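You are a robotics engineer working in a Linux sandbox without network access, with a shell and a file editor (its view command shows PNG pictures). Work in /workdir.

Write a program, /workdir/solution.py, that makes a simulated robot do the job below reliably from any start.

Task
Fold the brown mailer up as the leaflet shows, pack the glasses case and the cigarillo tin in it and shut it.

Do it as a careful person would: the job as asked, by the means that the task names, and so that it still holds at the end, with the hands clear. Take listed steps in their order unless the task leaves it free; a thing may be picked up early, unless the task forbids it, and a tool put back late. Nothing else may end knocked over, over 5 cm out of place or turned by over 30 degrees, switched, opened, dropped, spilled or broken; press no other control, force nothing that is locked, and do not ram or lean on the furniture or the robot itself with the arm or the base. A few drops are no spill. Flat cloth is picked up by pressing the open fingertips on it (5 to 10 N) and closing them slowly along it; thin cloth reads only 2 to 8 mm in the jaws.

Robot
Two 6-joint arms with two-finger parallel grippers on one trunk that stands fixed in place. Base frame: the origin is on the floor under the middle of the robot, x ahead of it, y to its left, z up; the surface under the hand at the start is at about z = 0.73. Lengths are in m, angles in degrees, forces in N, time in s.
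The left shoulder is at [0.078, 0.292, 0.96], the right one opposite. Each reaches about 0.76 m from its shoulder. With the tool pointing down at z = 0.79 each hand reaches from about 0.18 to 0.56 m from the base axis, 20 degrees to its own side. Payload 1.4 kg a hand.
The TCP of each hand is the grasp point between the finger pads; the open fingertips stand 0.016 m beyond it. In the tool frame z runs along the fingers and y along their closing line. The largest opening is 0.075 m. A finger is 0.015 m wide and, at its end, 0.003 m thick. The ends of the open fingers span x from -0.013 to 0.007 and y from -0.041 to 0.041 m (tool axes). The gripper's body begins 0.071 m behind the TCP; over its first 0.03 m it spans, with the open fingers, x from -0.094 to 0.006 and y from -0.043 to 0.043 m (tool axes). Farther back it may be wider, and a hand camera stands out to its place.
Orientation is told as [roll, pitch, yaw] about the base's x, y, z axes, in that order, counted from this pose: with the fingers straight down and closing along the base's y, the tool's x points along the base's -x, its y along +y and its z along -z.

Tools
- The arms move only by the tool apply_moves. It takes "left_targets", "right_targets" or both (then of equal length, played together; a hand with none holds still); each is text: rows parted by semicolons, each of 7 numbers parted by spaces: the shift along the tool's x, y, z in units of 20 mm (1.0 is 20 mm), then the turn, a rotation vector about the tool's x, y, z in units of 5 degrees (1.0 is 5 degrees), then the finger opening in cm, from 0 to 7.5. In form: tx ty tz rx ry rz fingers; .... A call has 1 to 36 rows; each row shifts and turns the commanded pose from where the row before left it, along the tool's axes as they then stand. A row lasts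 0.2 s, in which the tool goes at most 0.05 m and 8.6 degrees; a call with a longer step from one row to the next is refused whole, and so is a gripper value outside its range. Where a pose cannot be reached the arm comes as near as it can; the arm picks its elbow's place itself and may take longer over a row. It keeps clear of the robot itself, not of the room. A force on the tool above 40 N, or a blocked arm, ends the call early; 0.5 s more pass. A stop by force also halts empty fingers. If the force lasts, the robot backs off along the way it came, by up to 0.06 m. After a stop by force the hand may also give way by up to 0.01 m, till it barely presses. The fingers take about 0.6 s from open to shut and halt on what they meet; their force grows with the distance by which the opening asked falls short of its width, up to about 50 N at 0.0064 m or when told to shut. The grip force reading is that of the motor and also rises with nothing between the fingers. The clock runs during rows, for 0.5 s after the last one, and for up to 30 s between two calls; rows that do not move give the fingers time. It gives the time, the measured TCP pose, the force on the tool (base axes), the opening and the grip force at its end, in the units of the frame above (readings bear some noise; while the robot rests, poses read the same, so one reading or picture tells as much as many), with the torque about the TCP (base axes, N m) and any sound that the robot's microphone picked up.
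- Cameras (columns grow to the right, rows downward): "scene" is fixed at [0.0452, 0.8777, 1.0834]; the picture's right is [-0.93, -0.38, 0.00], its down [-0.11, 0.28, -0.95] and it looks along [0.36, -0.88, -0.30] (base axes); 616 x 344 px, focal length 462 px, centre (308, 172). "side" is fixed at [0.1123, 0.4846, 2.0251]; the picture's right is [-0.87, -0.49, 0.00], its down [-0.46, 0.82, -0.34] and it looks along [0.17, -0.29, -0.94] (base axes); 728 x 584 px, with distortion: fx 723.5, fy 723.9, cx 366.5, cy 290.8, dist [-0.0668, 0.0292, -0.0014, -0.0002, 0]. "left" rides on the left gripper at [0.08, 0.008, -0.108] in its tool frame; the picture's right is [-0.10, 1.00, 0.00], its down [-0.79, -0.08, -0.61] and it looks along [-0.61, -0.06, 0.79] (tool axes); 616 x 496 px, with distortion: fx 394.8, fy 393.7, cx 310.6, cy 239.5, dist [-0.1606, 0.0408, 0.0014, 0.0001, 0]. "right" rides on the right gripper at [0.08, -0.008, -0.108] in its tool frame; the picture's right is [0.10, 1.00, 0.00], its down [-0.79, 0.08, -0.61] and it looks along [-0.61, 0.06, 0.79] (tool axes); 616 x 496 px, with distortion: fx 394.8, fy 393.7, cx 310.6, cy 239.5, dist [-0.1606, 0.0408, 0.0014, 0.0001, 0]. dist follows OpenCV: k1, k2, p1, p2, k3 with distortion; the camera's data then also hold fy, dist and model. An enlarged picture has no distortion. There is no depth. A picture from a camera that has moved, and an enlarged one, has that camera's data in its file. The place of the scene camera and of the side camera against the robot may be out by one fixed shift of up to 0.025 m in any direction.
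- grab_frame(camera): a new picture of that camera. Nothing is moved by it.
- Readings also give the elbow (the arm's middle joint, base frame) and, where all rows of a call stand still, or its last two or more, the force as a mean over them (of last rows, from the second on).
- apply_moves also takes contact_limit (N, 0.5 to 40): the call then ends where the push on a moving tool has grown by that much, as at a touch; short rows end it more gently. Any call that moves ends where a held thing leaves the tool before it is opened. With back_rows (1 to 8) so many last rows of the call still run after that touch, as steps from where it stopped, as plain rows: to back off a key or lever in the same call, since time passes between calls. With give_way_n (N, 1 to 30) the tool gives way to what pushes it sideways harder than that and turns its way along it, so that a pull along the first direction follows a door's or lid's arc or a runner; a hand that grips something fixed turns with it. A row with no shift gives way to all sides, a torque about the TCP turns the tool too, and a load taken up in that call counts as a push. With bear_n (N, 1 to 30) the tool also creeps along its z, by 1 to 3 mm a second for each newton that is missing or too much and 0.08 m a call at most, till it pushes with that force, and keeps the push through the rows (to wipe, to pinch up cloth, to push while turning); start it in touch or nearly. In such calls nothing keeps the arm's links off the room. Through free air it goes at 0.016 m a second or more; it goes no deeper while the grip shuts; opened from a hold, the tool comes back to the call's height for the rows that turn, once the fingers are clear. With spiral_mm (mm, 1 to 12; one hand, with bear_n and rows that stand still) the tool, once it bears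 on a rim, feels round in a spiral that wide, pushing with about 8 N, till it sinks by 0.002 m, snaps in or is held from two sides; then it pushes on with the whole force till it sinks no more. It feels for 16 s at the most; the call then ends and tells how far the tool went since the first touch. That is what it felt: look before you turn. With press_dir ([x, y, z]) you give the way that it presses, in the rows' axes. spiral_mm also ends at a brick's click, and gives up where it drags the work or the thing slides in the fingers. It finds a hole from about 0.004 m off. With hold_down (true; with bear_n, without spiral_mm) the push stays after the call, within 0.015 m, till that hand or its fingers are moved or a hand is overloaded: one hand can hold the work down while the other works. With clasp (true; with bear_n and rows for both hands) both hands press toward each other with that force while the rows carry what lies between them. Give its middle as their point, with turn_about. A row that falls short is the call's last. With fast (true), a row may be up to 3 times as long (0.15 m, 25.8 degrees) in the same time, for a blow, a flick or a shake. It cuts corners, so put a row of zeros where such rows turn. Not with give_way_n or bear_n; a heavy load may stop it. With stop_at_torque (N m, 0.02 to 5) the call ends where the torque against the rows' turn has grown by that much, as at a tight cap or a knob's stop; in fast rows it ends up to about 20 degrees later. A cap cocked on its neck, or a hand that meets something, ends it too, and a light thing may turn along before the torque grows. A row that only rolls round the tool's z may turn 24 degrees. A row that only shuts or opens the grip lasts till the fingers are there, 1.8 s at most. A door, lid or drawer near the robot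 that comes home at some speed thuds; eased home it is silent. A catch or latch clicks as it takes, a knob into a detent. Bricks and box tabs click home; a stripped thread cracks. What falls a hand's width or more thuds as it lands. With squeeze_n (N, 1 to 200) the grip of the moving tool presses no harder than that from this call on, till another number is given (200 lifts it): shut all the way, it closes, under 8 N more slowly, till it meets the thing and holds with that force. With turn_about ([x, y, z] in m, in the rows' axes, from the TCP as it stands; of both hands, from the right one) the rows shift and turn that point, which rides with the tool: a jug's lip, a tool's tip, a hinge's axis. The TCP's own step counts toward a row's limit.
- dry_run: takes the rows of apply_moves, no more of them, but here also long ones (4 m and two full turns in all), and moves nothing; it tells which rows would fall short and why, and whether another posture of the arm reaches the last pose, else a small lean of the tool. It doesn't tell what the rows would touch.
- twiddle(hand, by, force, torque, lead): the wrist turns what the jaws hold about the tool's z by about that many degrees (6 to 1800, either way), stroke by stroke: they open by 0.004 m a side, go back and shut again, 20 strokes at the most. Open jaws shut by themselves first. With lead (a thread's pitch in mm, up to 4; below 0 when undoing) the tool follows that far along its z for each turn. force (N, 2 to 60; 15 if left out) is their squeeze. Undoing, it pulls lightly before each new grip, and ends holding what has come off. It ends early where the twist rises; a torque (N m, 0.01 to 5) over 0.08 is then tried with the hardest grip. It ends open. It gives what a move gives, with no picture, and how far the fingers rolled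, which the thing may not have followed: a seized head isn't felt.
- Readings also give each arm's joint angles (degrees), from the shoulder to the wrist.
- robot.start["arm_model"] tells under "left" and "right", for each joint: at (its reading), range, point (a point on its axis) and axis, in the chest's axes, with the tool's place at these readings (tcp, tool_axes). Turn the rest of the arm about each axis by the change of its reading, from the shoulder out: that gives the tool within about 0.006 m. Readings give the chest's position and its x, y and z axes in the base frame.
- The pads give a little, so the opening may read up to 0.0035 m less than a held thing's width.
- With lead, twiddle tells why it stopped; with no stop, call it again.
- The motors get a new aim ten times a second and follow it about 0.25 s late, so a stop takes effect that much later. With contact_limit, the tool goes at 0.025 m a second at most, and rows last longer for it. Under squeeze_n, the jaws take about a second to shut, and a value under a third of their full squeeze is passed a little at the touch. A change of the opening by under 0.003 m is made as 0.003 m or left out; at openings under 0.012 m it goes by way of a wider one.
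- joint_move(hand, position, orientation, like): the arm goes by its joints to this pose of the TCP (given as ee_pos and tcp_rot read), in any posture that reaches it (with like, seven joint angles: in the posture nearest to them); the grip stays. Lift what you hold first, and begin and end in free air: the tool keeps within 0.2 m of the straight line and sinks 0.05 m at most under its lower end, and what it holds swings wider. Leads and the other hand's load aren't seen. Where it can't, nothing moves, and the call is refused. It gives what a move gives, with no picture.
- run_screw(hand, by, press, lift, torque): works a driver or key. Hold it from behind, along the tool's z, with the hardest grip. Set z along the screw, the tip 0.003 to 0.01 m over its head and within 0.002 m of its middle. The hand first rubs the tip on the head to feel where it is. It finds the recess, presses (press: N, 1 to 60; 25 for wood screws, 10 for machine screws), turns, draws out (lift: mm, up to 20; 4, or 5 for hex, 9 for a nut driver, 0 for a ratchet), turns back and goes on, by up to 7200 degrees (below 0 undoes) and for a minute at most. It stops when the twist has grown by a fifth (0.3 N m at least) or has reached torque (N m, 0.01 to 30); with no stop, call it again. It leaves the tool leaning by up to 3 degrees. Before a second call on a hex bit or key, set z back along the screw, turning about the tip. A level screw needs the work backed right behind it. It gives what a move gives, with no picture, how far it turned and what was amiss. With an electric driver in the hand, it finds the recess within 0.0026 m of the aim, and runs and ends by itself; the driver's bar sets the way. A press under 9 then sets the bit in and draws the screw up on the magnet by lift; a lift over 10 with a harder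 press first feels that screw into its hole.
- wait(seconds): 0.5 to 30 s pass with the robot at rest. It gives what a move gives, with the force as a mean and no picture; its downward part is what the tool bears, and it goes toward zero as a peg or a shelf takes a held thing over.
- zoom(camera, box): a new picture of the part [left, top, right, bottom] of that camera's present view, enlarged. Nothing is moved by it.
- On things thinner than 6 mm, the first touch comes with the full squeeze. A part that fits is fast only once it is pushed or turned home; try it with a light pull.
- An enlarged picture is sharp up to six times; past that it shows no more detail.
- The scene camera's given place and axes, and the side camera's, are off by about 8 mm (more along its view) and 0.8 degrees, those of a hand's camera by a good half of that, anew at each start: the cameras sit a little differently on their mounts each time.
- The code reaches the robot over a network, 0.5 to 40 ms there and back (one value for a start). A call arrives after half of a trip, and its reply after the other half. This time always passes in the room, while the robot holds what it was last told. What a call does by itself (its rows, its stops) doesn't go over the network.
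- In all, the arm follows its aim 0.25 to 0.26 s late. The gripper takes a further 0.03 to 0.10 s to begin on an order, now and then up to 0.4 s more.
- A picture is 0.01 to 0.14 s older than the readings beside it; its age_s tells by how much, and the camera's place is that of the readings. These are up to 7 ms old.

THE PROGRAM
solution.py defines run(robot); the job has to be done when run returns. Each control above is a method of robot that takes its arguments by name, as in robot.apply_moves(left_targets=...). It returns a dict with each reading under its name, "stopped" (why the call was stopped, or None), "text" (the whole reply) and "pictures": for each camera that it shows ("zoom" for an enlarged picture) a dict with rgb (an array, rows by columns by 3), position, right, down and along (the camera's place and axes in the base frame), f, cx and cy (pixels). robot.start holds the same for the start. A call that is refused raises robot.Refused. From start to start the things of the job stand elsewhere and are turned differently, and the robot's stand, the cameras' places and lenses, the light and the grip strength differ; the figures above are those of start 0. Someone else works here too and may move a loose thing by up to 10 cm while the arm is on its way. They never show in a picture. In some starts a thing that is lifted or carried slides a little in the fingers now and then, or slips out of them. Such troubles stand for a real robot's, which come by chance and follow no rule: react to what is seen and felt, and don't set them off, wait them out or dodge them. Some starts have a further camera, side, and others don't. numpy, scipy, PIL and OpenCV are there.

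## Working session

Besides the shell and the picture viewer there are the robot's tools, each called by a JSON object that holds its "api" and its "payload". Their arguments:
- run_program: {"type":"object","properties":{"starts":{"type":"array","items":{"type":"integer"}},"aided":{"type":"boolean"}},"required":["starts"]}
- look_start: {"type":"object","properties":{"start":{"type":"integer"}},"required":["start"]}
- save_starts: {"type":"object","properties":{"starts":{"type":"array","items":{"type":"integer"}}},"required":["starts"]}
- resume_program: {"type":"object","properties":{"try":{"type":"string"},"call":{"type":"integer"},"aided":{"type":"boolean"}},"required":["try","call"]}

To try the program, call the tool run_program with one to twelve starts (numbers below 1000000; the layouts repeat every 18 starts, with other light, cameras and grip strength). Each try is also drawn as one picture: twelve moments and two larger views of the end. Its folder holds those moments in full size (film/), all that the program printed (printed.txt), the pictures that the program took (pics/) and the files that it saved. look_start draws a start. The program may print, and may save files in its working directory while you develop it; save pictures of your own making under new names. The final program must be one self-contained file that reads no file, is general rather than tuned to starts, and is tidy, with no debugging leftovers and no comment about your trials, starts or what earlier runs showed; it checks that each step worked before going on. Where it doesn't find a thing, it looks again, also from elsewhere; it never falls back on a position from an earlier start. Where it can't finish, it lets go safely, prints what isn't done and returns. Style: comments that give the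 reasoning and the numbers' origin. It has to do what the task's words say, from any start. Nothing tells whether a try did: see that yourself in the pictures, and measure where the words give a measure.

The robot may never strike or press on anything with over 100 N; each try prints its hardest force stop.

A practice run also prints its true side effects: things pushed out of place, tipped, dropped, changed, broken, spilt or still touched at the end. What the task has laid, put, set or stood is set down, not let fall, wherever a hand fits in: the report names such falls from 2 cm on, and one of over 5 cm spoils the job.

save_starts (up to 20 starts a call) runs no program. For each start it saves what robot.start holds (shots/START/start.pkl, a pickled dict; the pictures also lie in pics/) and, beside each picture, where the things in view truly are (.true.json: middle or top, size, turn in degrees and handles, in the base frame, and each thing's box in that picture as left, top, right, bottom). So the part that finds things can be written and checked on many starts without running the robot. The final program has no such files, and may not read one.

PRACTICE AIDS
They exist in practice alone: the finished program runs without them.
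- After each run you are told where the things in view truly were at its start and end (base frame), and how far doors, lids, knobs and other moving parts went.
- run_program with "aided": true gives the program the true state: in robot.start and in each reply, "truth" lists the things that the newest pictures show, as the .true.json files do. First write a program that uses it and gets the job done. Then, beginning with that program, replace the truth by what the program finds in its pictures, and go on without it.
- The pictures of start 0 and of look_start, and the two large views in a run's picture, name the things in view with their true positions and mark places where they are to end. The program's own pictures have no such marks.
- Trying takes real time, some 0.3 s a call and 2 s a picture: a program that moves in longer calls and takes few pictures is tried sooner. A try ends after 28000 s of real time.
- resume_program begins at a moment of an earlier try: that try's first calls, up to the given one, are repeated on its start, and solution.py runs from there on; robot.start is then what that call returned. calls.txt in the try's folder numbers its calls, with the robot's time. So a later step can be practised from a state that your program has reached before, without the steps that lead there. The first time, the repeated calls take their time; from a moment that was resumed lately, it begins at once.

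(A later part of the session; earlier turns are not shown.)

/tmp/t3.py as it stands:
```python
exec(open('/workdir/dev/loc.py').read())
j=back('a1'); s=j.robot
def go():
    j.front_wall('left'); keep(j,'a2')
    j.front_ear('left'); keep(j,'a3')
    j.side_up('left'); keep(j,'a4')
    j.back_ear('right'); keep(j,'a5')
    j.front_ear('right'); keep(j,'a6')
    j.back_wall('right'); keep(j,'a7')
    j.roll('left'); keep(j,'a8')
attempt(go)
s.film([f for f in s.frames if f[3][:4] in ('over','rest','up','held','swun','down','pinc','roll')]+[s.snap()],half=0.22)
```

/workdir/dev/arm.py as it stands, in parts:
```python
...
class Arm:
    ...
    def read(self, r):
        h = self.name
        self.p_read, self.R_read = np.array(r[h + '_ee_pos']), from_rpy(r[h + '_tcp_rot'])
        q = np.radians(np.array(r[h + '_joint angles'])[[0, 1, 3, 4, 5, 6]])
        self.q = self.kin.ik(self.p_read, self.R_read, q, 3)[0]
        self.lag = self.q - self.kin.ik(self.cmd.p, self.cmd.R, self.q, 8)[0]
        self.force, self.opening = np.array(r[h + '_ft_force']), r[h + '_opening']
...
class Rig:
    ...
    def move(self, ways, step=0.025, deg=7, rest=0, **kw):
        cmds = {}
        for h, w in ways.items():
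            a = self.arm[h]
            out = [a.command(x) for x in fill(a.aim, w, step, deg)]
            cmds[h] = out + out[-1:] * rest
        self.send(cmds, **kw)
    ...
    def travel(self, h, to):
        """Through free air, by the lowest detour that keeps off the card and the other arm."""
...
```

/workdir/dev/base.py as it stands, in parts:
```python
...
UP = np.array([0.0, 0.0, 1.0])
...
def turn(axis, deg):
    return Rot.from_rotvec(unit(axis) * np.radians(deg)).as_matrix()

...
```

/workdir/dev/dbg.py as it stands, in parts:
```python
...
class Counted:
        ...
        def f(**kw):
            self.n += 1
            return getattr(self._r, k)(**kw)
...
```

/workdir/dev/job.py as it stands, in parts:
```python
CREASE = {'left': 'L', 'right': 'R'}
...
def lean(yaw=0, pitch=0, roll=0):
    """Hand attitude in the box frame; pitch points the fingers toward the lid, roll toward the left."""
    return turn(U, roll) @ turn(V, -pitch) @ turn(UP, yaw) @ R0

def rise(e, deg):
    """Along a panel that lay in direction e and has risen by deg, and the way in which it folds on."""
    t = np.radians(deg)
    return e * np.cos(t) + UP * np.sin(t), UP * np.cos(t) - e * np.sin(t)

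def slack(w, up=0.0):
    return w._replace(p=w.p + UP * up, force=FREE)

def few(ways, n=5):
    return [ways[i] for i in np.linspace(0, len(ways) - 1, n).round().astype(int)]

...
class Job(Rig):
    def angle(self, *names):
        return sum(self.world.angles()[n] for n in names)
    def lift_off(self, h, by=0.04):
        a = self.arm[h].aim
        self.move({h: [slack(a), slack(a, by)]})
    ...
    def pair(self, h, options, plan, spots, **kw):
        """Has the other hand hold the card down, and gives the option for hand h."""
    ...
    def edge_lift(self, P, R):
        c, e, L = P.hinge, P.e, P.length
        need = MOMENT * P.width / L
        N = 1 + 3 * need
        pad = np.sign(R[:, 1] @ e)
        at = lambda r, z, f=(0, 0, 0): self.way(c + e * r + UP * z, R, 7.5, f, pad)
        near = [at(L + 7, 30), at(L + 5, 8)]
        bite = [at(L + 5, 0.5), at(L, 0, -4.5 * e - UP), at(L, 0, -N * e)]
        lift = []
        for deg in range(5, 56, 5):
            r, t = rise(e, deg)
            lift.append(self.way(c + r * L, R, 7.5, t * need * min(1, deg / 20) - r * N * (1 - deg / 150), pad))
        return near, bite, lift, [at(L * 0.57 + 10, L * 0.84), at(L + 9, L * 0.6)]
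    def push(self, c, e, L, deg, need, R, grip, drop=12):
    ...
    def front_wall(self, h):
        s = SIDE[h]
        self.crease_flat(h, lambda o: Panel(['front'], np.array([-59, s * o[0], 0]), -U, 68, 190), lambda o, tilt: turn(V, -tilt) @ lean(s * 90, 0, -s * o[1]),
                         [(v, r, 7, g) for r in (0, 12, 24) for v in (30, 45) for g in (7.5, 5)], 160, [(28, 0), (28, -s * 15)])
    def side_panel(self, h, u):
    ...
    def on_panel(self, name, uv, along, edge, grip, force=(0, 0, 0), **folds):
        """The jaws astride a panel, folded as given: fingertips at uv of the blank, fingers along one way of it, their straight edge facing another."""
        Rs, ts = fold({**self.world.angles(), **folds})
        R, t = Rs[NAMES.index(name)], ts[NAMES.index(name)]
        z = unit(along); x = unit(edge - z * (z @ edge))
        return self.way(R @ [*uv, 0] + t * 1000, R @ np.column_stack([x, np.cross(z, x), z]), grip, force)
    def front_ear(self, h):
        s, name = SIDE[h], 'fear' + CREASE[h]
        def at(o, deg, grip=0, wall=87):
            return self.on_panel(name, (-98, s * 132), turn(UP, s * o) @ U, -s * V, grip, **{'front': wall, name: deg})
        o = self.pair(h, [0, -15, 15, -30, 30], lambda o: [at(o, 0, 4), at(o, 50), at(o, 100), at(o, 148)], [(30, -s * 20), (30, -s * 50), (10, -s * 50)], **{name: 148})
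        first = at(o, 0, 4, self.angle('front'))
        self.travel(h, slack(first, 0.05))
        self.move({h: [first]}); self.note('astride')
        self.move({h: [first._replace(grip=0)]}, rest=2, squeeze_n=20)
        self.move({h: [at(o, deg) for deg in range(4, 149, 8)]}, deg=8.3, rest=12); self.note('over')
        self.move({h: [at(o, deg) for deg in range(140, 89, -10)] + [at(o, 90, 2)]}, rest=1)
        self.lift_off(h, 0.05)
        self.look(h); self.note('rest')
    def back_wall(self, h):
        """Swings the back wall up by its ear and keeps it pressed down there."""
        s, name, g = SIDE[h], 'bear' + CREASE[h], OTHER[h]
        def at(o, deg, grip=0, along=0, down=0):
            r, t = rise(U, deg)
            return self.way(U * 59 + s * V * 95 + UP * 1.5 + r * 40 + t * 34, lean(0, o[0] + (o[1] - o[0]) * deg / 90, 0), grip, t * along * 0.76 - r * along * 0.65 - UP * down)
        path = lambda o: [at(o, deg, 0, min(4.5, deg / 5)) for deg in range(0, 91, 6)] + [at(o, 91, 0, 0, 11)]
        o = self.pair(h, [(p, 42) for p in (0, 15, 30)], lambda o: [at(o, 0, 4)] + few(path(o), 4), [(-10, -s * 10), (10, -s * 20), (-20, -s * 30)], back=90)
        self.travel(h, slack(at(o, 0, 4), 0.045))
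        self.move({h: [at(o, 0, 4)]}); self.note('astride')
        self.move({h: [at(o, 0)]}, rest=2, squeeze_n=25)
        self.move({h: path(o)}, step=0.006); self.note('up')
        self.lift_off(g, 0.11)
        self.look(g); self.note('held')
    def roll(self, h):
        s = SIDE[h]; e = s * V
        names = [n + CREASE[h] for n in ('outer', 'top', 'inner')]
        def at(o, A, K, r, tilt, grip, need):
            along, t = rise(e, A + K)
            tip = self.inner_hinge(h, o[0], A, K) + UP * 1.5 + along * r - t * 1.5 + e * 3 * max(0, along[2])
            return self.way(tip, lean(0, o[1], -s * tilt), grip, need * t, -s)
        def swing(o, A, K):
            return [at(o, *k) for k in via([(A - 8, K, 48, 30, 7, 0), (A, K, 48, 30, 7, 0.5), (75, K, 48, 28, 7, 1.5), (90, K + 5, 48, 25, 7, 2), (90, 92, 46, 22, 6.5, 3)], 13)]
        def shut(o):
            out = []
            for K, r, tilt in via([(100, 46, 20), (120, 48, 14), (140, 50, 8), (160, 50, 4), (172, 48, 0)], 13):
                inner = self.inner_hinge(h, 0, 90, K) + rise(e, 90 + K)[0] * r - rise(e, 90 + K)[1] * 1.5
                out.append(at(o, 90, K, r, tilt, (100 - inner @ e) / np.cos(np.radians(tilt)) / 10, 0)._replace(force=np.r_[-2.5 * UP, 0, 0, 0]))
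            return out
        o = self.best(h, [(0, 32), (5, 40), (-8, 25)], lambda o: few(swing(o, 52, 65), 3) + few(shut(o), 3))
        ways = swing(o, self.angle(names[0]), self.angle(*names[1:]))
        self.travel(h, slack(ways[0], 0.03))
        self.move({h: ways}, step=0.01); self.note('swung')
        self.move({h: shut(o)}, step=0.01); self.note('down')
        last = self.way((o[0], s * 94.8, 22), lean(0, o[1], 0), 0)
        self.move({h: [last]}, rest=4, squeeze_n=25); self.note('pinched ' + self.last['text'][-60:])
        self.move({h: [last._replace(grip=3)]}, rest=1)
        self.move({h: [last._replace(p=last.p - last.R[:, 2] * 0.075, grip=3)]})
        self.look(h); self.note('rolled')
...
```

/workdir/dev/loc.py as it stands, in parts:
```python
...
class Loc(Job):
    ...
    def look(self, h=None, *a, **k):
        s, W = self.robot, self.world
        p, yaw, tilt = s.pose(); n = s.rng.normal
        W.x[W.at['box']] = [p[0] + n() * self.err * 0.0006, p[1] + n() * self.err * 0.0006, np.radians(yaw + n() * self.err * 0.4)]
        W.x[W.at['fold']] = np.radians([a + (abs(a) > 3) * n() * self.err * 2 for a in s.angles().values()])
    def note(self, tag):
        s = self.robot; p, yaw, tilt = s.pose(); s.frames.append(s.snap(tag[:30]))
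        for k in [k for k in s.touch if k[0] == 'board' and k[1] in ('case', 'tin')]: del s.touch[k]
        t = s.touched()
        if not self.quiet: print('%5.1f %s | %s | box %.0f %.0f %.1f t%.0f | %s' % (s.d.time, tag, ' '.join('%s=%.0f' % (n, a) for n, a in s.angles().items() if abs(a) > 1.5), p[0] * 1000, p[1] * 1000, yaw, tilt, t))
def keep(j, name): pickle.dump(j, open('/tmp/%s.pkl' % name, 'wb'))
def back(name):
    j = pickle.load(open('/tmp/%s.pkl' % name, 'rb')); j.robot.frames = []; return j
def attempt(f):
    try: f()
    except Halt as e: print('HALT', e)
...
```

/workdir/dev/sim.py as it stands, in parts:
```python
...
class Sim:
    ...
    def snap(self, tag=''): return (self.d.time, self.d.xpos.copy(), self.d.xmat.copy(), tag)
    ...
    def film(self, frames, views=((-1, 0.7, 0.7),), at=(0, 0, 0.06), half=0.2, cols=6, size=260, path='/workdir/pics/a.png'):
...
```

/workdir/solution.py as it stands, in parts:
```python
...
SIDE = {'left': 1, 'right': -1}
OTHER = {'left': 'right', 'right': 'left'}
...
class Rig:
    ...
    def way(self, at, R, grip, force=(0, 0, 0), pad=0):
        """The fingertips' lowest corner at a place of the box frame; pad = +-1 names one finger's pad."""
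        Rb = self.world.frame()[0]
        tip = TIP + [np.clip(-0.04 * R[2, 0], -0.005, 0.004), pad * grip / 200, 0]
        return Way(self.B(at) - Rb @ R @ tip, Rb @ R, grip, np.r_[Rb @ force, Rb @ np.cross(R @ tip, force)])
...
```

View /workdir/pics/a.png

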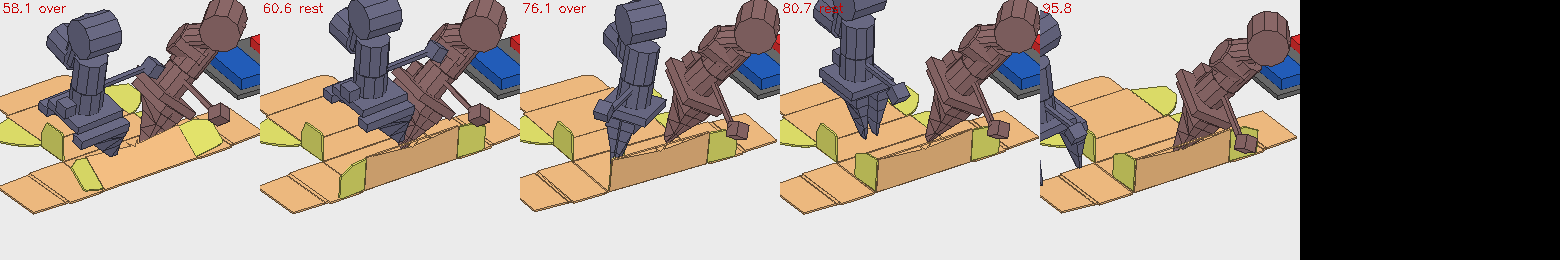

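```bash
cd /workdir && cat runs/029_start2/printed.txt | cut -c1-220; cat runs/019_start2/printed.txt | cut -c1-220
```

```text
touch  box [0.347, 0.139, 0.731] -16.0 t0 pad [-126.2   31.9    0.9] lag [-0.4 -0.4  2.7  6.8 -0.  -1.7] F [-8.2  1.1  4.9]
push  box [0.347, 0.139, 0.731] -16.0 t0 pad [-126.9   32.5    0.9] lag [-0.3  0.7  4.9 15.8  0.1 -3.3] F [-12.5   0.4   0.9]
up front=44 box [0.347, 0.139, 0.731] -16.0 t0 pad [-107.8   31.5   49.2] lag [-0.2  1.6  3.2 10.  -0.4 -2.2] F [-7.   0.2  0. ]
off front=17 box [0.347, 0.139, 0.731] -16.0 t0 pad [-136.5   28.5   48.8] lag [ 0.4  0.3 -0.7  1.   0.4  0.2] F [1.6 0.1 0. ]
SAVED up at call 29
over front=18 box [0.357, 0.143, 0.731] -21.0 t0 pad [-52.1  46.8  56.3] lag [-0.5 -1.1  1.2 -0.7  0.2 -0.8] F [-1.5 -0.5  0.7]
rest front=18 box [0.357, 0.143, 0.731] -21.0 t0 pad [-125.5   45.8   28.3] lag [ 0.2  0.6 -0.4  1.2  0.6  0.4] F [ 1.1 -0.2 -0.3]
over front=53 bearR=1 box [0.368, 0.144, 0.731] -26.0 t0 pad [-87.1  50.7  49.6] lag [-0.9 -1.   2.6  8.1  2.  -2.6] F [-9.4  3.5  2.9]
rest front=26 bearR=1 box [0.368, 0.144, 0.731] -26.0 t0 pad [-112.4   43.9   38.5] lag [ 0.7  0.9 -0.7  1.1  0.9  0.9] F [ 3.   0.3 -0.8]
over front=90 bearR=1 box [0.373, 0.143, 0.731] -29.0 t0 pad [-54.6  43.8  39.1] lag [-0.5 -1.1  2.2  6.4  0.8 -1.9] F [-6.2 -0.7  2.4]
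rest front=44 bearR=1 box [0.373, 0.143, 0.731] -29.0 t0 pad [-102.5   42.3   43.8] lag [ 0.8  1.1 -0.5  0.8  0.9  1.2] F [ 0.8 -0.3 -0.5]
over front=131 bearR=1 box [0.373, 0.143, 0.731] -29.0 t0 pad [-33.2  42.2  32.8] lag [-0.3 -1.7  1.4  5.   0.1 -0.9] F [-4.6 -0.3  4.3]
held front=134 bearR=1 box [0.373, 0.143, 0.731] -29.0 t0 pad [-31.6  42.1  31.6] lag [-0.3 -1.5  1.4  4.5  0.  -0.9] F [-4.4  0.4  2.7]
rest front=75 bearR=1 box [0.373, 0.143, 0.731] -29.0 t0 pad [-95.4  41.8  47.3] lag [ 0.7  1.1 -0.3  0.7  0.7  1. ] F [ 1.8 -0.  -1.4]
end bearR=1 front=75 box [0.373, 0.143, 0.731] -29.0 t0 pad [-89.5  44.6 101.4] lag [ 0.5  0.3  1.  -1.2  0.6  0.8] F [ 0.7  0.4 -1.2]
SAVED wall at call 43
 30.6 #16 above |  box [0.346, 0.14, 0.731] -16.0 t0 | [-175.  329.  232.] F[-1. -2. -1.] [  26. -112.   20.] F[-2. -2.  1.]
 31.7 #17 touch |  box [0.346, 0.14, 0.732] -16.0 t0 | [-175.  329.  232.] F[-1. -2. -1.] [  32. -101.    8.] F[-0. -1.  1.]
 33.5 #18 press |  box [0.346, 0.14, 0.732] -16.0 t0 | [-175.  329.  232.] F[-2. -1. -1.] [ 33. -95.  12.] F[-1. -0. 19.]
  look left None 80 92 0.3 [ 0.7  1.1 -1.5  1.4  2.2  1.  -0.   0.1  1.   1. ] [-0.  -0.   0.   0.   0.1 -0. ]
 40.6 #26 near |  box [0.346, 0.14, 0.732] -16.0 t0 | [-98.  25.  12.] F[ 0.  0. -2.] [ 33. -95.  11.] F[-1. -0. 20.]
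SAVED near at call 26
 41.8 #27 lift 0 |  box [0.346, 0.14, 0.732] -16.0 t0 | [-100.   24.    5.] F[ 1.  3. 13.] [ 34. -95.  11.] F[-1. -1. 20.]
   pad [-137.    23.4    1. ] [-0.1 -1.4 -0.4  1.1  0.1  0.3]
 42.7 #29 lift 1 |  box [0.348, 0.139, 0.731] -17.0 t0 | [-91.  26.   5.] F[-6.  3.  4.] [ 34. -96.  12.] F[-0.  1. 19.]
   pad [-128.    25.9    0.9] [ 0.  -0.4  2.2  6.8  0.  -1.4]
 43.4 #31 lift 2 |  box [0.348, 0.139, 0.732] -17.0 t0 | [-91.  26.   5.] F[-4.  2. -1.] [ 34. -96.  12.] F[-1.  0. 20.]
   pad [-128.5   25.9    0.9] [ 0.1  1.5  2.5  7.2  0.8 -1.5]
 44.6 #33 lift 3 | front=4 outerR=2 bearR=2 fearR=1 wingR=1 box [0.349, 0.139, 0.735] -17.0 t2 | [-89.  27.  13.] F[-4.  2. -2.] [ 34. -96.  12.] F[ 0.  0. 19.]
   pad [-126.1   26.8    8.9] [ 0.1  2.2  2.7  5.3  0.9 -1.3]
 45.7 #35 lift 4 | front=6 outerR=5 bearR=5 fearR=5 wingR=3 box [0.35, 0.138, 0.741] -18.0 t5 | [-87.  27.  25.] F[-5.  1. -4.] [ 34. -96.  12.] F[-0.  1. 19.]
   pad [-124.2   27.    20.8] [ 0.1  1.8  2.5  4.9  0.7 -1.1]
```

```bash
cd /workdir && python3 - <<'E'
s=open('dev/job.py').read()
s=s.replace("for g in (7.5, 5)], 160,","for g in (7.5, 5)], 145,")
s=s.replace("""        first = at(o, 0, 4, self.angle('front'))
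        self.travel(h, slack(first, 0.05))
        self.move({h: [first]}); self.note('astride')
""","""        self.travel(h, slack(at(o, 0, 4, self.angle('front')), 0.05))
        self.look(h)
        first = at(o, self.angle(name), 4, self.angle('front'))
        self.move({h: [first]}); self.note('astride')
""")
s=s.replace("""        self.travel(h, slack(at(o, 0, 4), 0.045))
""","""        self.travel(h, slack(at(o, 0, 4), 0.045))
        self.look(h)
""")
s=s.replace("for deg in range(5, 56, 5):","for deg in range(5, 51 + 20 * (len(P.names) - 1), 5):")
s=s.replace("[at(L * 0.57 + 10, L * 0.84), at(L + 9, L * 0.6)]","[at(r @ e * L + 10, r[2] * L + 2), at(L + 9, L * 0.6)]")
open('dev/job.py','w').write(s)
E
python3 /tmp/t3.py
```

```text
 28.8 pair 0.016 (45, 0, 7, 7.5) hold [ 32. -15.   3.] [45. -7. -7.] | bearL=88 | box 385 140 -6.1 t0 | 
 44.5 lifted | front=44 bearL=88 | box 390 139 -7.5 t0 | base/Rfm0:21.6 front/Lfp0:10.9
 46.2 let go | front=16 bearL=88 | box 390 139 -7.5 t0 | base/Rfm0:18.9 front/Lfp0:6.3
 55.9 over | front=139 fearL=-12 bearL=88 fearR=-12 | box 391 139 -8.1 t0 | base/Rfm0:29.6 front/Lfp0:8.2 fearR/R53:3.9 fearL/outerL:3.3 fearR/outerR:3.4
 58.4 rest | front=81 bearL=88 | box 391 139 -8.1 t0 | base/Rfm0:31.8 front/Lfp0:7.7
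 58.4 best 0.023 0 | front=81 bearL=88 | box 391 139 -8.1 t0 | 
 60.6 astride | front=81 bearL=88 | box 391 139 -8.1 t0 | base/Rfm0:17.7
 68.4 over | front=87 fearL=147 bearL=88 | box 391 139 -8.5 t0 | base/Rfm0:32.8 fearL/Lfp0:37.3 fearL/Lfm0:37.3
 73.0 rest | front=81 fearL=85 bearL=88 | box 391 139 -8.5 t0 | base/Rfm0:20.1 fearL/Lfp0:21.4 fearL/Lfm0:21.0
 73.0 pair 0.016 (-5, 0, 15) hold [ 14. -31.   4.] [ 38. -20. -15.] | front=81 fearL=85 bearL=88 | box 391 139 -8.5 t0 | 
 87.7 lifted | front=81 fearL=85 bearL=88 innerL=13 | box 391 140 -8.5 t0 | base/Rfm0:27.0 Lfp0/table:3.5 innerL/Lfp0:7.3
 89.8 let go | front=81 fearL=85 bearL=88 innerL=13 | box 391 140 -8.5 t0 | base/Rfm0:17.8
102.7 over | front=82 fearL=90 bearL=88 outerL=89 topL=68 innerL=43 | box 391 139 -8.6 t0 | base/Rfm0:27.2 innerL/Lfm0:0.1 innerL/Lfp0:3.4 fearL/outerL:1.9 fearL/topL:12.5
106.4 rest | front=81 fearL=85 bearL=88 outerL=51 topL=38 innerL=21 | box 391 138 -8.4 t0 | base/Rfm0:27.5 fearL/outerL:0.1 innerL/Lfp0:2.5
106.4 pair 0.016 (88, 12, 10, 3) hold [34. 20.  4.] [-20.  -9.   3.] | front=81 fearL=85 bearL=88 outerL=51 topL=38 innerL=21 | box 391 138 -8.4 t0 | 
120.8 lifted | front=81 fearL=85 bearL=88 outerL=51 topL=38 innerL=21 bearR=43 | box 391 138 -8.5 t0 | base/Rfm0:18.2 base/Lfp0:26.2 Rfm0/table:1.6 bearR/Rfm0:5.1
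122.3 let go | front=81 fearL=85 bearL=88 outerL=51 topL=38 innerL=21 bearR=16 | box 391 138 -8.5 t0 | base/Lfp0:17.3 bearR/Rfm0:3.9
132.0 over | front=81 fearL=85 bearL=88 outerL=51 topL=38 innerL=21 bearR=152 | box 391 138 -8.4 t0 | base/Lfp0:24.4 bearR/Rfp0:0.7 bearR/Rfm0:3.0
134.3 rest | front=81 fearL=85 bearL=88 outerL=51 topL=38 innerL=21 bearR=89 | box 391 138 -8.4 t0 | base/Lfp0:25.2 bearR/Rfm0:1.7
HALT no room for both arms (-1.000)
```

```bash
cd /workdir && python3 - <<'E'
s=open('dev/job.py').read()
a=s.index("    def front_ear(self, h):"); b=s.index("    def back_wall(self, h):")
s=s[:a]+'''    def front_ear(self, h):
        s, name = SIDE[h], 'fear' + CREASE[h]
        def at(o, deg, grip=0, wall=85):
            return self.on_panel(name, (-98, s * 130), turn(UP, s * o[0]) @ U, -s * V, grip, **{'front': wall, name: deg})
        def astride(o, wall=85):
            w = at(o, o[1], 4 + o[1] * 0.06, wall)
            return w._replace(p=(w.p + at(o, 0, 0, wall).p) / 2)
        options = [(lean, start) for start in (0, 20, 35, 50) for lean in (0, -15, 15, -30, 30)]
        o = self.pair(h, options, lambda o: [astride(o), at(o, 55), at(o, 100), at(o, 148)], [(30, -s * 20), (30, -s * 50), (10, -s * 50)], **{name: 148})
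        self.travel(h, slack(astride(o, self.angle('front')), 0.05))
        self.look(h)
        wall = self.angle('front')
        self.move({h: [astride(o, wall)]}); self.note('astride')
        self.move({h: [at(o, o[1], 0, wall)]}, step=0.005, rest=2, squeeze_n=20)
        self.move({h: [at(o, deg, 0, wall) for deg in np.arange(148, o[1], -8)[::-1]]}, deg=8.3, rest=12); self.note('over')
        self.move({h: [at(o, deg, 0, wall) for deg in range(140, 89, -10)] + [at(o, 90, 2, wall)]}, rest=1)
        self.lift_off(h, 0.05)
        self.look(h); self.note('rest')
'''+s[b:]
open('dev/job.py','w').write(s)
E
cat > /tmp/t3.py <<'E'
exec(open('/workdir/dev/loc.py').read())
j=back('a5'); s=j.robot
def go():
    j.front_ear('right'); keep(j,'a6')
    j.back_wall('right'); keep(j,'a7')
    j.roll('left'); keep(j,'a8')
attempt(go)
s.film([f for f in s.frames if f[3][:4] in ('over','astr','rest','up','held','swun','down','pinc','roll')]+[s.snap()],half=0.22)
E
python3 /tmp/t3.py
```

```text
134.3 pair 0.014 (15, 50) hold [34. 20.  4.] [-20.  -9.   3.] | front=81 fearL=85 bearL=88 outerL=51 topL=38 innerL=21 bearR=89 | box 391 138 -8.4 t0 | 
142.2 astride | front=81 fearL=85 bearL=88 outerL=51 topL=38 innerL=21 bearR=89 | box 391 138 -8.4 t0 | base/Lfp0:17.2
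149.4 over | front=81 fearL=85 bearL=88 outerL=51 topL=38 innerL=21 fearR=148 bearR=89 | box 390 139 -8.4 t0 | base/Lfp0:38.6 fearR/Rfm0:25.2 fearR/Rfp0:25.4
154.0 rest | front=81 fearL=85 bearL=88 outerL=51 topL=38 innerL=21 fearR=86 bearR=89 | box 390 139 -8.4 t0 | base/Lfp0:21.2 fearR/Rfp0:20.6 fearR/Rfm0:20.7
154.0 pair 0.011 (30, 42) hold [13. 21.  6.] [-21. -43.  15.] | front=81 fearL=85 bearL=88 outerL=51 topL=38 innerL=21 fearR=86 bearR=89 | box 390 139 -8.4 t0 | 
162.1 astride | front=81 fearL=85 bearL=88 outerL=51 topL=38 innerL=21 fearR=86 bearR=89 | box 390 139 -8.4 t0 | base/Lfp0:22.4
167.5 up | front=81 back=33 lid=-2 fearL=85 bearL=89 outerL=51 topL=38 innerL=21 fearR=86 bearR=88 | box 372 143 -12.0 t0 | base/Lfp0:155.2 bearR/Rfp0:36.8 bearR/Rfp1:18.3 bearR/Rfm0:34.0 bearR/Rfm1:16.5
170.2 held | front=81 back=27 lid=-2 fearL=85 bearL=89 outerL=51 topL=38 innerL=21 fearR=86 bearR=89 | box 362 140 -11.0 t0 | base/Lfp0:122.1 bearR/Rfp0:33.8 bearR/Rfm0:37.8
170.2 best 0.043 (0, 32) | front=81 back=27 lid=-2 fearL=85 bearL=89 outerL=51 topL=38 innerL=21 fearR=86 bearR=89 | box 362 140 -11.0 t0 | 
176.4 swung | front=81 back=23 lid=-2 fearL=87 bearL=88 outerL=78 topL=64 innerL=41 fearR=86 bearR=89 | box 354 141 -10.5 t0 | bearR/Rfp0:27.5 bearR/Rfm0:27.5 innerL/Lfp0:0.7 innerL/Lfm0:1.8 fearL/outerL:0.1 Lfp0/outerL:1.7
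179.5 down | front=83 back=21 lid=-2 fearL=91 bearL=89 outerL=90 topL=86 innerL=85 fearR=86 bearR=89 | box 350 142 -10.5 t0 | fearL/outerL:3.3 bearR/Rfp0:32.3 bearR/Rfm0:45.1 Lfp0/outerL:9.5 innerL/Lfm0:4.8 fearL/topL:7.9 bearR/Rfp1:12.0 bearR/Rfm1:14.5 bearL/outerL:0.1 fearL/innerL:7.0 Lfp1/outerL:2.8
181.0 pinched click | front=83 back=21 lid=-2 fearL=90 bearL=89 outerL=90 topL=87 innerL=93 fearR=86 bearR=89 | box 350 142 -10.5 t0 | fearL/topL:7.0 bearR/Rfp0:33.0 bearR/Rfp1:12.1 bearR/Rfm0:32.6 bearR/Rfm1:14.4 innerL/Lfm0:5.0 fearL/outerL:1.6 fearL/innerL:1.0 Lfp1/outerL:16.3 Lfp2/outerL:9.2 innerL/Lfm1:11.5 innerL/Lfm2:10.7 Lfp0/outerL:3.8
183.2 rolled | front=83 back=21 lid=-2 fearL=90 bearL=89 outerL=89 topL=82 innerL=87 fearR=86 bearR=89 | box 350 142 -10.3 t0 | fearL/topL:1.2 bearR/Rfp0:27.6 bearR/Rfp1:13.3 bearR/Rfm0:25.0 Lfp1/outerL:6.1 innerL/Lfm0:2.7 innerL/Lfm1:2.0 innerL/Lfm2:1.3 fearL/outerL:1.0 fearL/innerL:1.6 bearR/Rfm1:8.9
```

View /workdir/pics/a.png

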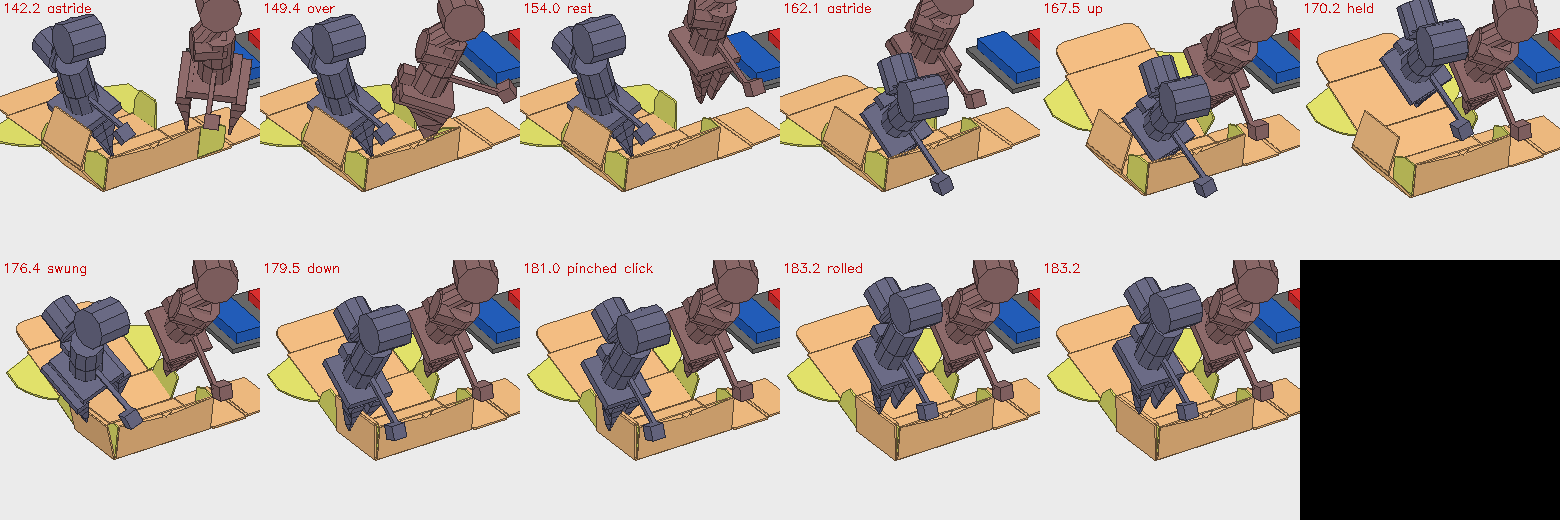

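```bash
cd /workdir && python3 - <<'E'
s=open('dev/job.py').read()
a=s.index("    def back_wall(self, h):"); b=s.index("    def roll(self, h):")
s=s[:a]+'''    def on_ear(self, h, deg, pitch, grip=0, force=(0, 0, 0), depth=26):
        """Astride the standing back ear, with the back wall risen by deg."""
        r, t = rise(U, deg)
        return self.way(U * 59 + SIDE[h] * V * 95 + UP * 1.5 + r * 33 + t * depth, lean(0, pitch, 0), grip, force)
    def back_wall(self, h):
        """Swings the back wall up by its ear, in strokes, and keeps it pressed down there."""
        s, g = SIDE[h], OTHER[h]
        def stroke(start, pitch):
            end = min(94, start + 48 - pitch)
            return [self.on_ear(h, deg, 48 - end + deg, 0, -UP * np.interp(deg, (55, 90), (0, 6))) for deg in np.linspace(start, end, 9)], end
        for _ in range(5):
            start = self.angle('back')
            pitch = self.pair(h, [p for p in (-20, -12, -4, 4, 12, 20) if p > start - 56], lambda p: few(stroke(start, p)[0], 3), [(-10, -s * 10), (10, -s * 20), (-20, -s * 30)], back=90)
            if start < 5:
                self.travel(h, slack(stroke(start, pitch)[0][0], 0.045)._replace(grip=4))
                self.look(h)
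            ways, end = stroke(start, pitch)
            self.move({h: [slack(ways[0])._replace(grip=3)]}, step=0.015); self.note('astride')
            self.move({h: [slack(ways[0])]}, rest=2, squeeze_n=50)
            self.move({h: ways}, rest=3); self.note('up')
            if end > 88: break
            back = few(ways[::-1], 9)[:1 + int(8 * 24 / (end - start))]
            self.move({h: back + [slack(back[-1])._replace(grip=3)]}, rest=1)
            self.look(h); self.note('rest')
        self.move({h: [self.on_ear(h, 91, 45, 0, -10 * UP)]})
        self.lift_off(g, 0.11)
        self.look(g); self.note('held')
'''+s[b:]
open('dev/job.py','w').write(s)
E
cat > /tmp/t2.py <<'E'
exec(open('/workdir/dev/loc.py').read())
import sys
steps_=[('back_ear','left'),('front_wall','left'),('front_ear','left'),('back_ear','right'),('front_ear','right'),('side_up','right'),('back_wall','left'),('roll','right')]
k0=int(sys.argv[1]) if len(sys.argv)>1 else 0
j=Loc(Sim(3,box=(0.385,0.14,-6))) if k0==0 else back('a%d'%k0); s=j.robot
def go():
    for k,(f,h) in list(enumerate(steps_))[k0:]:
        print('--',k,f,h); getattr(j,f)(h); keep(j,'a%d'%(k+1))
attempt(go)
s.film(([f for f in s.frames if f[3][:4] in ('over','astr','rest','up','held','swun','down','pinc','roll')]+[s.snap()])[-12:],half=0.22)
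E
python3 /tmp/t2.py
```

```text
-- 0 back_ear left
  0.1 pair 0.016 (88, 0, 10, 3) hold [ 34. -20.   4.] [20. -9. -3.] |  | box 385 140 -6.0 t0 | 
 15.1 lifted | bearL=51 | box 385 140 -6.0 t0 | base/Rfm0:17.5 Lfp0/table:6.4 bearL/Lfp0:6.1
 16.6 let go | bearL=24 | box 385 140 -6.0 t0 | base/Rfm0:18.1 bearL/Lfp0:3.7
 26.3 over | bearL=152 | box 385 140 -6.1 t0 | base/Rfm0:24.0 bearL/Lfm0:0.3 bearL/Lfp0:2.1
 28.6 rest | bearL=89 | box 385 140 -6.1 t0 | base/Rfm0:23.8 bearL/Lfp0:1.6
-- 1 front_wall left
 28.6 pair 0.016 (45, 0, 7, 7.5) hold [ 32. -15.   3.] [45. -7. -7.] | bearL=89 | box 385 140 -6.1 t0 | 
 44.3 lifted | front=43 bearL=89 | box 388 140 -7.2 t0 | base/Rfm0:20.4 front/Lfp0:12.0
 46.0 let go | front=16 bearL=89 | box 388 139 -7.2 t0 | base/Rfm0:20.4 front/Lfp0:6.6
 55.7 over | front=139 fearL=-12 bearL=89 fearR=-12 | box 401 136 -8.4 t0 | base/Rfm0:43.0 front/Lfp0:8.3 fearR/R53:4.1 fearR/outerR:3.3 fearL/outerL:3.2
 58.2 rest | front=81 bearL=89 | box 403 135 -8.6 t0 | base/Rfm0:63.2 front/Lfp0:7.8
-- 2 front_ear left
 58.2 pair 0.016 (0, 0) hold [ 34. -51.   4.] [ 38. -20. -15.] | front=81 bearL=89 | box 403 135 -8.6 t0 | 
 65.9 astride | front=81 bearL=89 | box 404 147 -8.9 t0 | base/Rfm0:27.2
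 73.7 over | front=80 fearL=148 bearL=89 | box 404 147 -9.0 t0 | base/Rfm0:25.8 fearL/Lfp0:22.0 fearL/Lfp1:10.1 fearL/Lfm0:14.2 fearL/Lfm1:13.7
 78.3 rest | front=81 fearL=86 bearL=89 | box 404 147 -8.9 t0 | base/Rfm0:18.7 fearL/Lfp0:19.7 fearL/Lfp1:7.6 fearL/Lfm0:14.7 fearL/Lfm1:10.9
-- 3 back_ear right
 78.3 pair 0.016 (88, 12, 25, 3) hold [34. 20.  4.] [-20.  -9.   3.] | front=81 fearL=86 bearL=89 | box 404 147 -8.9 t0 | 
 91.3 lifted | front=81 fearL=86 bearL=89 bearR=42 | box 404 147 -8.8 t0 | base/Rfm0:24.8 base/Lfp0:24.1 Rfm0/table:1.8 bearR/Rfm0:5.1
 92.8 let go | front=81 fearL=86 bearL=89 bearR=15 | box 404 147 -8.8 t0 | base/Lfp0:17.1 bearR/Rfm0:3.9
102.7 over | front=81 fearL=86 bearL=89 bearR=151 | box 405 147 -8.8 t0 | base/Lfp0:24.5 bearR/Rfm0:2.2
105.0 rest | front=81 fearL=86 bearL=89 bearR=88 | box 405 147 -8.8 t0 | base/Lfp0:24.5 bearR/Rfm0:1.6
-- 4 front_ear right
105.0 pair 0.016 (15, 50) hold [34. 50.  4.] [-20.  -9.   3.] | front=81 fearL=86 bearL=89 bearR=88 | box 405 147 -8.8 t0 | 
113.5 astride | front=81 fearL=86 bearL=89 bearR=88 | box 405 147 -8.8 t0 | base/Lfp0:21.9
120.7 over | front=81 fearL=86 bearL=89 fearR=148 bearR=88 | box 404 148 -9.3 t0 | base/Lfp0:24.6 fearR/Rfm0:25.7 fearR/Rfp0:24.0
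125.3 rest | front=81 fearL=86 bearL=89 fearR=86 bearR=88 | box 404 148 -9.3 t0 | base/Lfp0:18.2 fearR/Rfp0:22.5 fearR/Rfm0:21.9
-- 5 side_up right
125.3 pair 0.016 (-5, 0, 15) hold [14. 30.  4.] [-20.  -9.   3.] | front=81 fearL=86 bearL=89 fearR=86 bearR=88 | box 404 148 -9.3 t0 | 
139.3 lifted | front=81 fearL=86 bearL=89 fearR=86 bearR=88 topR=30 innerR=37 | box 404 148 -9.2 t0 | base/Lfp0:25.3 innerR/Rfm0:7.2
141.4 let go | front=81 fearL=86 bearL=89 fearR=86 bearR=88 topR=4 innerR=10 | box 404 149 -9.2 t0 | base/Lfp0:25.7 innerR/Rfm0:4.1
154.3 over | front=81 fearL=86 bearL=89 fearR=90 bearR=88 outerR=89 topR=62 innerR=50 | box 404 149 -9.2 t0 | base/Lfp0:27.9 innerR/Rfm0:3.9 fearR/outerR:1.5 fearR/topR:12.9
158.0 rest | front=81 fearL=86 bearL=89 fearR=86 bearR=88 outerR=52 topR=35 innerR=27 | box 404 150 -9.3 t0 | base/Lfp0:26.9 fearR/outerR:0.1 innerR/Rfm0:2.4
-- 6 back_wall left
158.0 pair 0.016 -4 hold [ 13. -19.   6.] [  2. -40.  23.] | front=81 fearL=86 bearL=89 fearR=86 bearR=88 outerR=52 topR=35 innerR=27 | box 404 150 -9.3 t0 | 
171.2 astride | front=81 fearL=86 bearL=89 fearR=86 bearR=88 outerR=52 topR=35 innerR=27 | box 404 150 -9.3 t0 | base/Lfp0:19.5 base/Rfm0:16.4 base/Rfp0:0.7
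175.4 up | front=81 back=51 fearL=86 bearL=90 fearR=86 bearR=88 outerR=52 topR=35 innerR=27 | box 404 150 -9.0 t0 | base/Rfp0:1.0 base/Rfm0:16.9 bearL/Lfp0:15.1 bearL/Lfm0:20.5 bearL/Lfp1:16.6 bearL/Lfm1:13.9
177.1 rest | front=81 back=22 lid=-2 fearL=86 bearL=89 fearR=86 bearR=88 outerR=52 topR=35 innerR=27 | box 403 150 -9.0 t0 | base/Rfp0:4.1 base/Rfm0:16.8 bearL/Lfp0:22.2 bearL/Lfp1:15.3 bearL/Lfm0:22.5 bearL/Lfm1:15.1
177.1 best 0.020 -4 | front=81 back=22 lid=-2 fearL=86 bearL=89 fearR=86 bearR=88 outerR=52 topR=35 innerR=27 | box 403 150 -9.0 t0 | 
178.6 astride | front=81 back=22 lid=-2 fearL=86 bearL=89 fearR=86 bearR=88 outerR=52 topR=35 innerR=27 | box 403 150 -9.0 t0 | base/Rfp0:5.2 base/Rfm0:16.3
182.8 up | front=81 back=72 fearL=86 bearL=90 fearR=86 bearR=88 outerR=52 topR=35 innerR=27 | box 402 151 -8.3 t0 | base/Rfp0:6.6 base/Rfm0:17.0 bearL/Lfp0:22.0 bearL/Lfp1:13.1 bearL/Lfm0:20.4 bearL/Lfm1:16.8
184.5 rest | front=81 back=37 lid=-2 fearL=86 bearL=89 fearR=86 bearR=88 outerR=52 topR=35 innerR=27 | box 402 151 -8.3 t0 | base/Rfp0:6.3 base/Rfm0:16.4 bearL/Lfp0:21.9 bearL/Lfp1:15.3 bearL/Lfm0:20.4 bearL/Lfm1:16.6
184.5 best 0.018 -12 | front=81 back=37 lid=-2 fearL=86 bearL=89 fearR=86 bearR=88 outerR=52 topR=35 innerR=27 | box 402 151 -8.3 t0 | 
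186.2 astride | front=81 back=37 lid=-2 fearL=86 bearL=89 fearR=86 bearR=88 outerR=52 topR=35 innerR=27 | box 402 151 -8.3 t0 | base/Rfp0:6.0 base/Rfm0:16.0
191.8 up | front=81 back=92 fearL=86 bearL=90 fearR=86 bearR=89 outerR=52 topR=35 innerR=27 | box 402 151 -8.0 t0 | base/Rfp0:11.1 base/Rfm0:21.5 bearL/Lfp0:15.8 bearL/Lfp1:20.6 bearL/Lfm0:15.9 bearL/Lfm1:19.8 bearR/outerR:0.3 innerR/wingR:0.1
195.6 held | front=81 back=89 fearL=86 bearL=90 fearR=86 bearR=88 outerR=52 topR=35 innerR=27 | box 402 151 -7.9 t0 | base/Rfp0:6.6 base/Rfm0:16.9 bearL/Lfp0:20.6 bearL/Lfp1:16.4 bearL/Lfm0:22.5 bearL/Lfm1:14.6 bearR/outerR:0.2
-- 7 roll right
195.6 best 0.043 (0, 32) | front=81 back=89 fearL=86 bearL=90 fearR=86 bearR=88 outerR=52 topR=35 innerR=27 | box 402 151 -7.9 t0 | 
203.0 swung | front=81 back=90 fearL=86 bearL=90 fearR=87 bearR=89 outerR=79 topR=60 innerR=49 | box 402 151 -7.7 t0 | bearL/Lfp0:20.5 bearL/Lfp1:16.2 bearL/Lfm0:22.5 bearL/Lfm1:14.5 innerR/Rfp0:2.0
206.1 down | front=83 back=87 fearL=86 bearL=89 fearR=91 bearR=90 outerR=90 topR=83 innerR=90 | box 402 149 -6.3 t0 | bearL/Lfp0:23.7 bearL/Lfp1:16.7 bearL/Lfm0:22.4 bearL/Lfm1:16.2 innerR/Rfp0:4.4 fearR/innerR:6.5 outerR/Rfm0:7.3 fearR/outerR:2.1 fearR/topR:11.2 bearR/outerR:0.6 outerR/Rfm1:4.9 outerR/Rfm2:3.4
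207.6 pinched click | front=83 back=87 fearL=86 bearL=90 fearR=90 bearR=90 outerR=90 topR=83 innerR=97 | box 401 150 -7.2 t0 | fearR/topR:6.5 bearL/Lfp0:19.6 bearL/Lfp1:14.4 bearL/Lfm0:17.4 bearL/Lfm1:18.2 innerR/Rfp0:17.4 fearR/outerR:8.6 fearR/innerR:7.1 bearR/outerR:10.2 bearR/innerR:6.2 outerR/Rfm1:11.1 outerR/Rfm2:18.9 innerR/Rfp1:11.0 innerR/Rfp2:8.2
209.8 rolled | front=83 back=87 fearL=86 bearL=90 fearR=90 bearR=90 outerR=89 topR=79 innerR=90 | box 401 150 -7.0 t0 | fearR/topR:1.1 bearL/Lfp0:23.2 bearL/Lfp1:14.7 bearL/Lfm0:22.0 bearL/Lfm1:16.6 bearR/outerR:0.1 outerR/Rfm1:0.8 outerR/Rfm2:5.3 innerR/Rfp0:1.5 innerR/Rfp1:4.2 fearR/outerR:1.0 fearR/innerR:1.5
```

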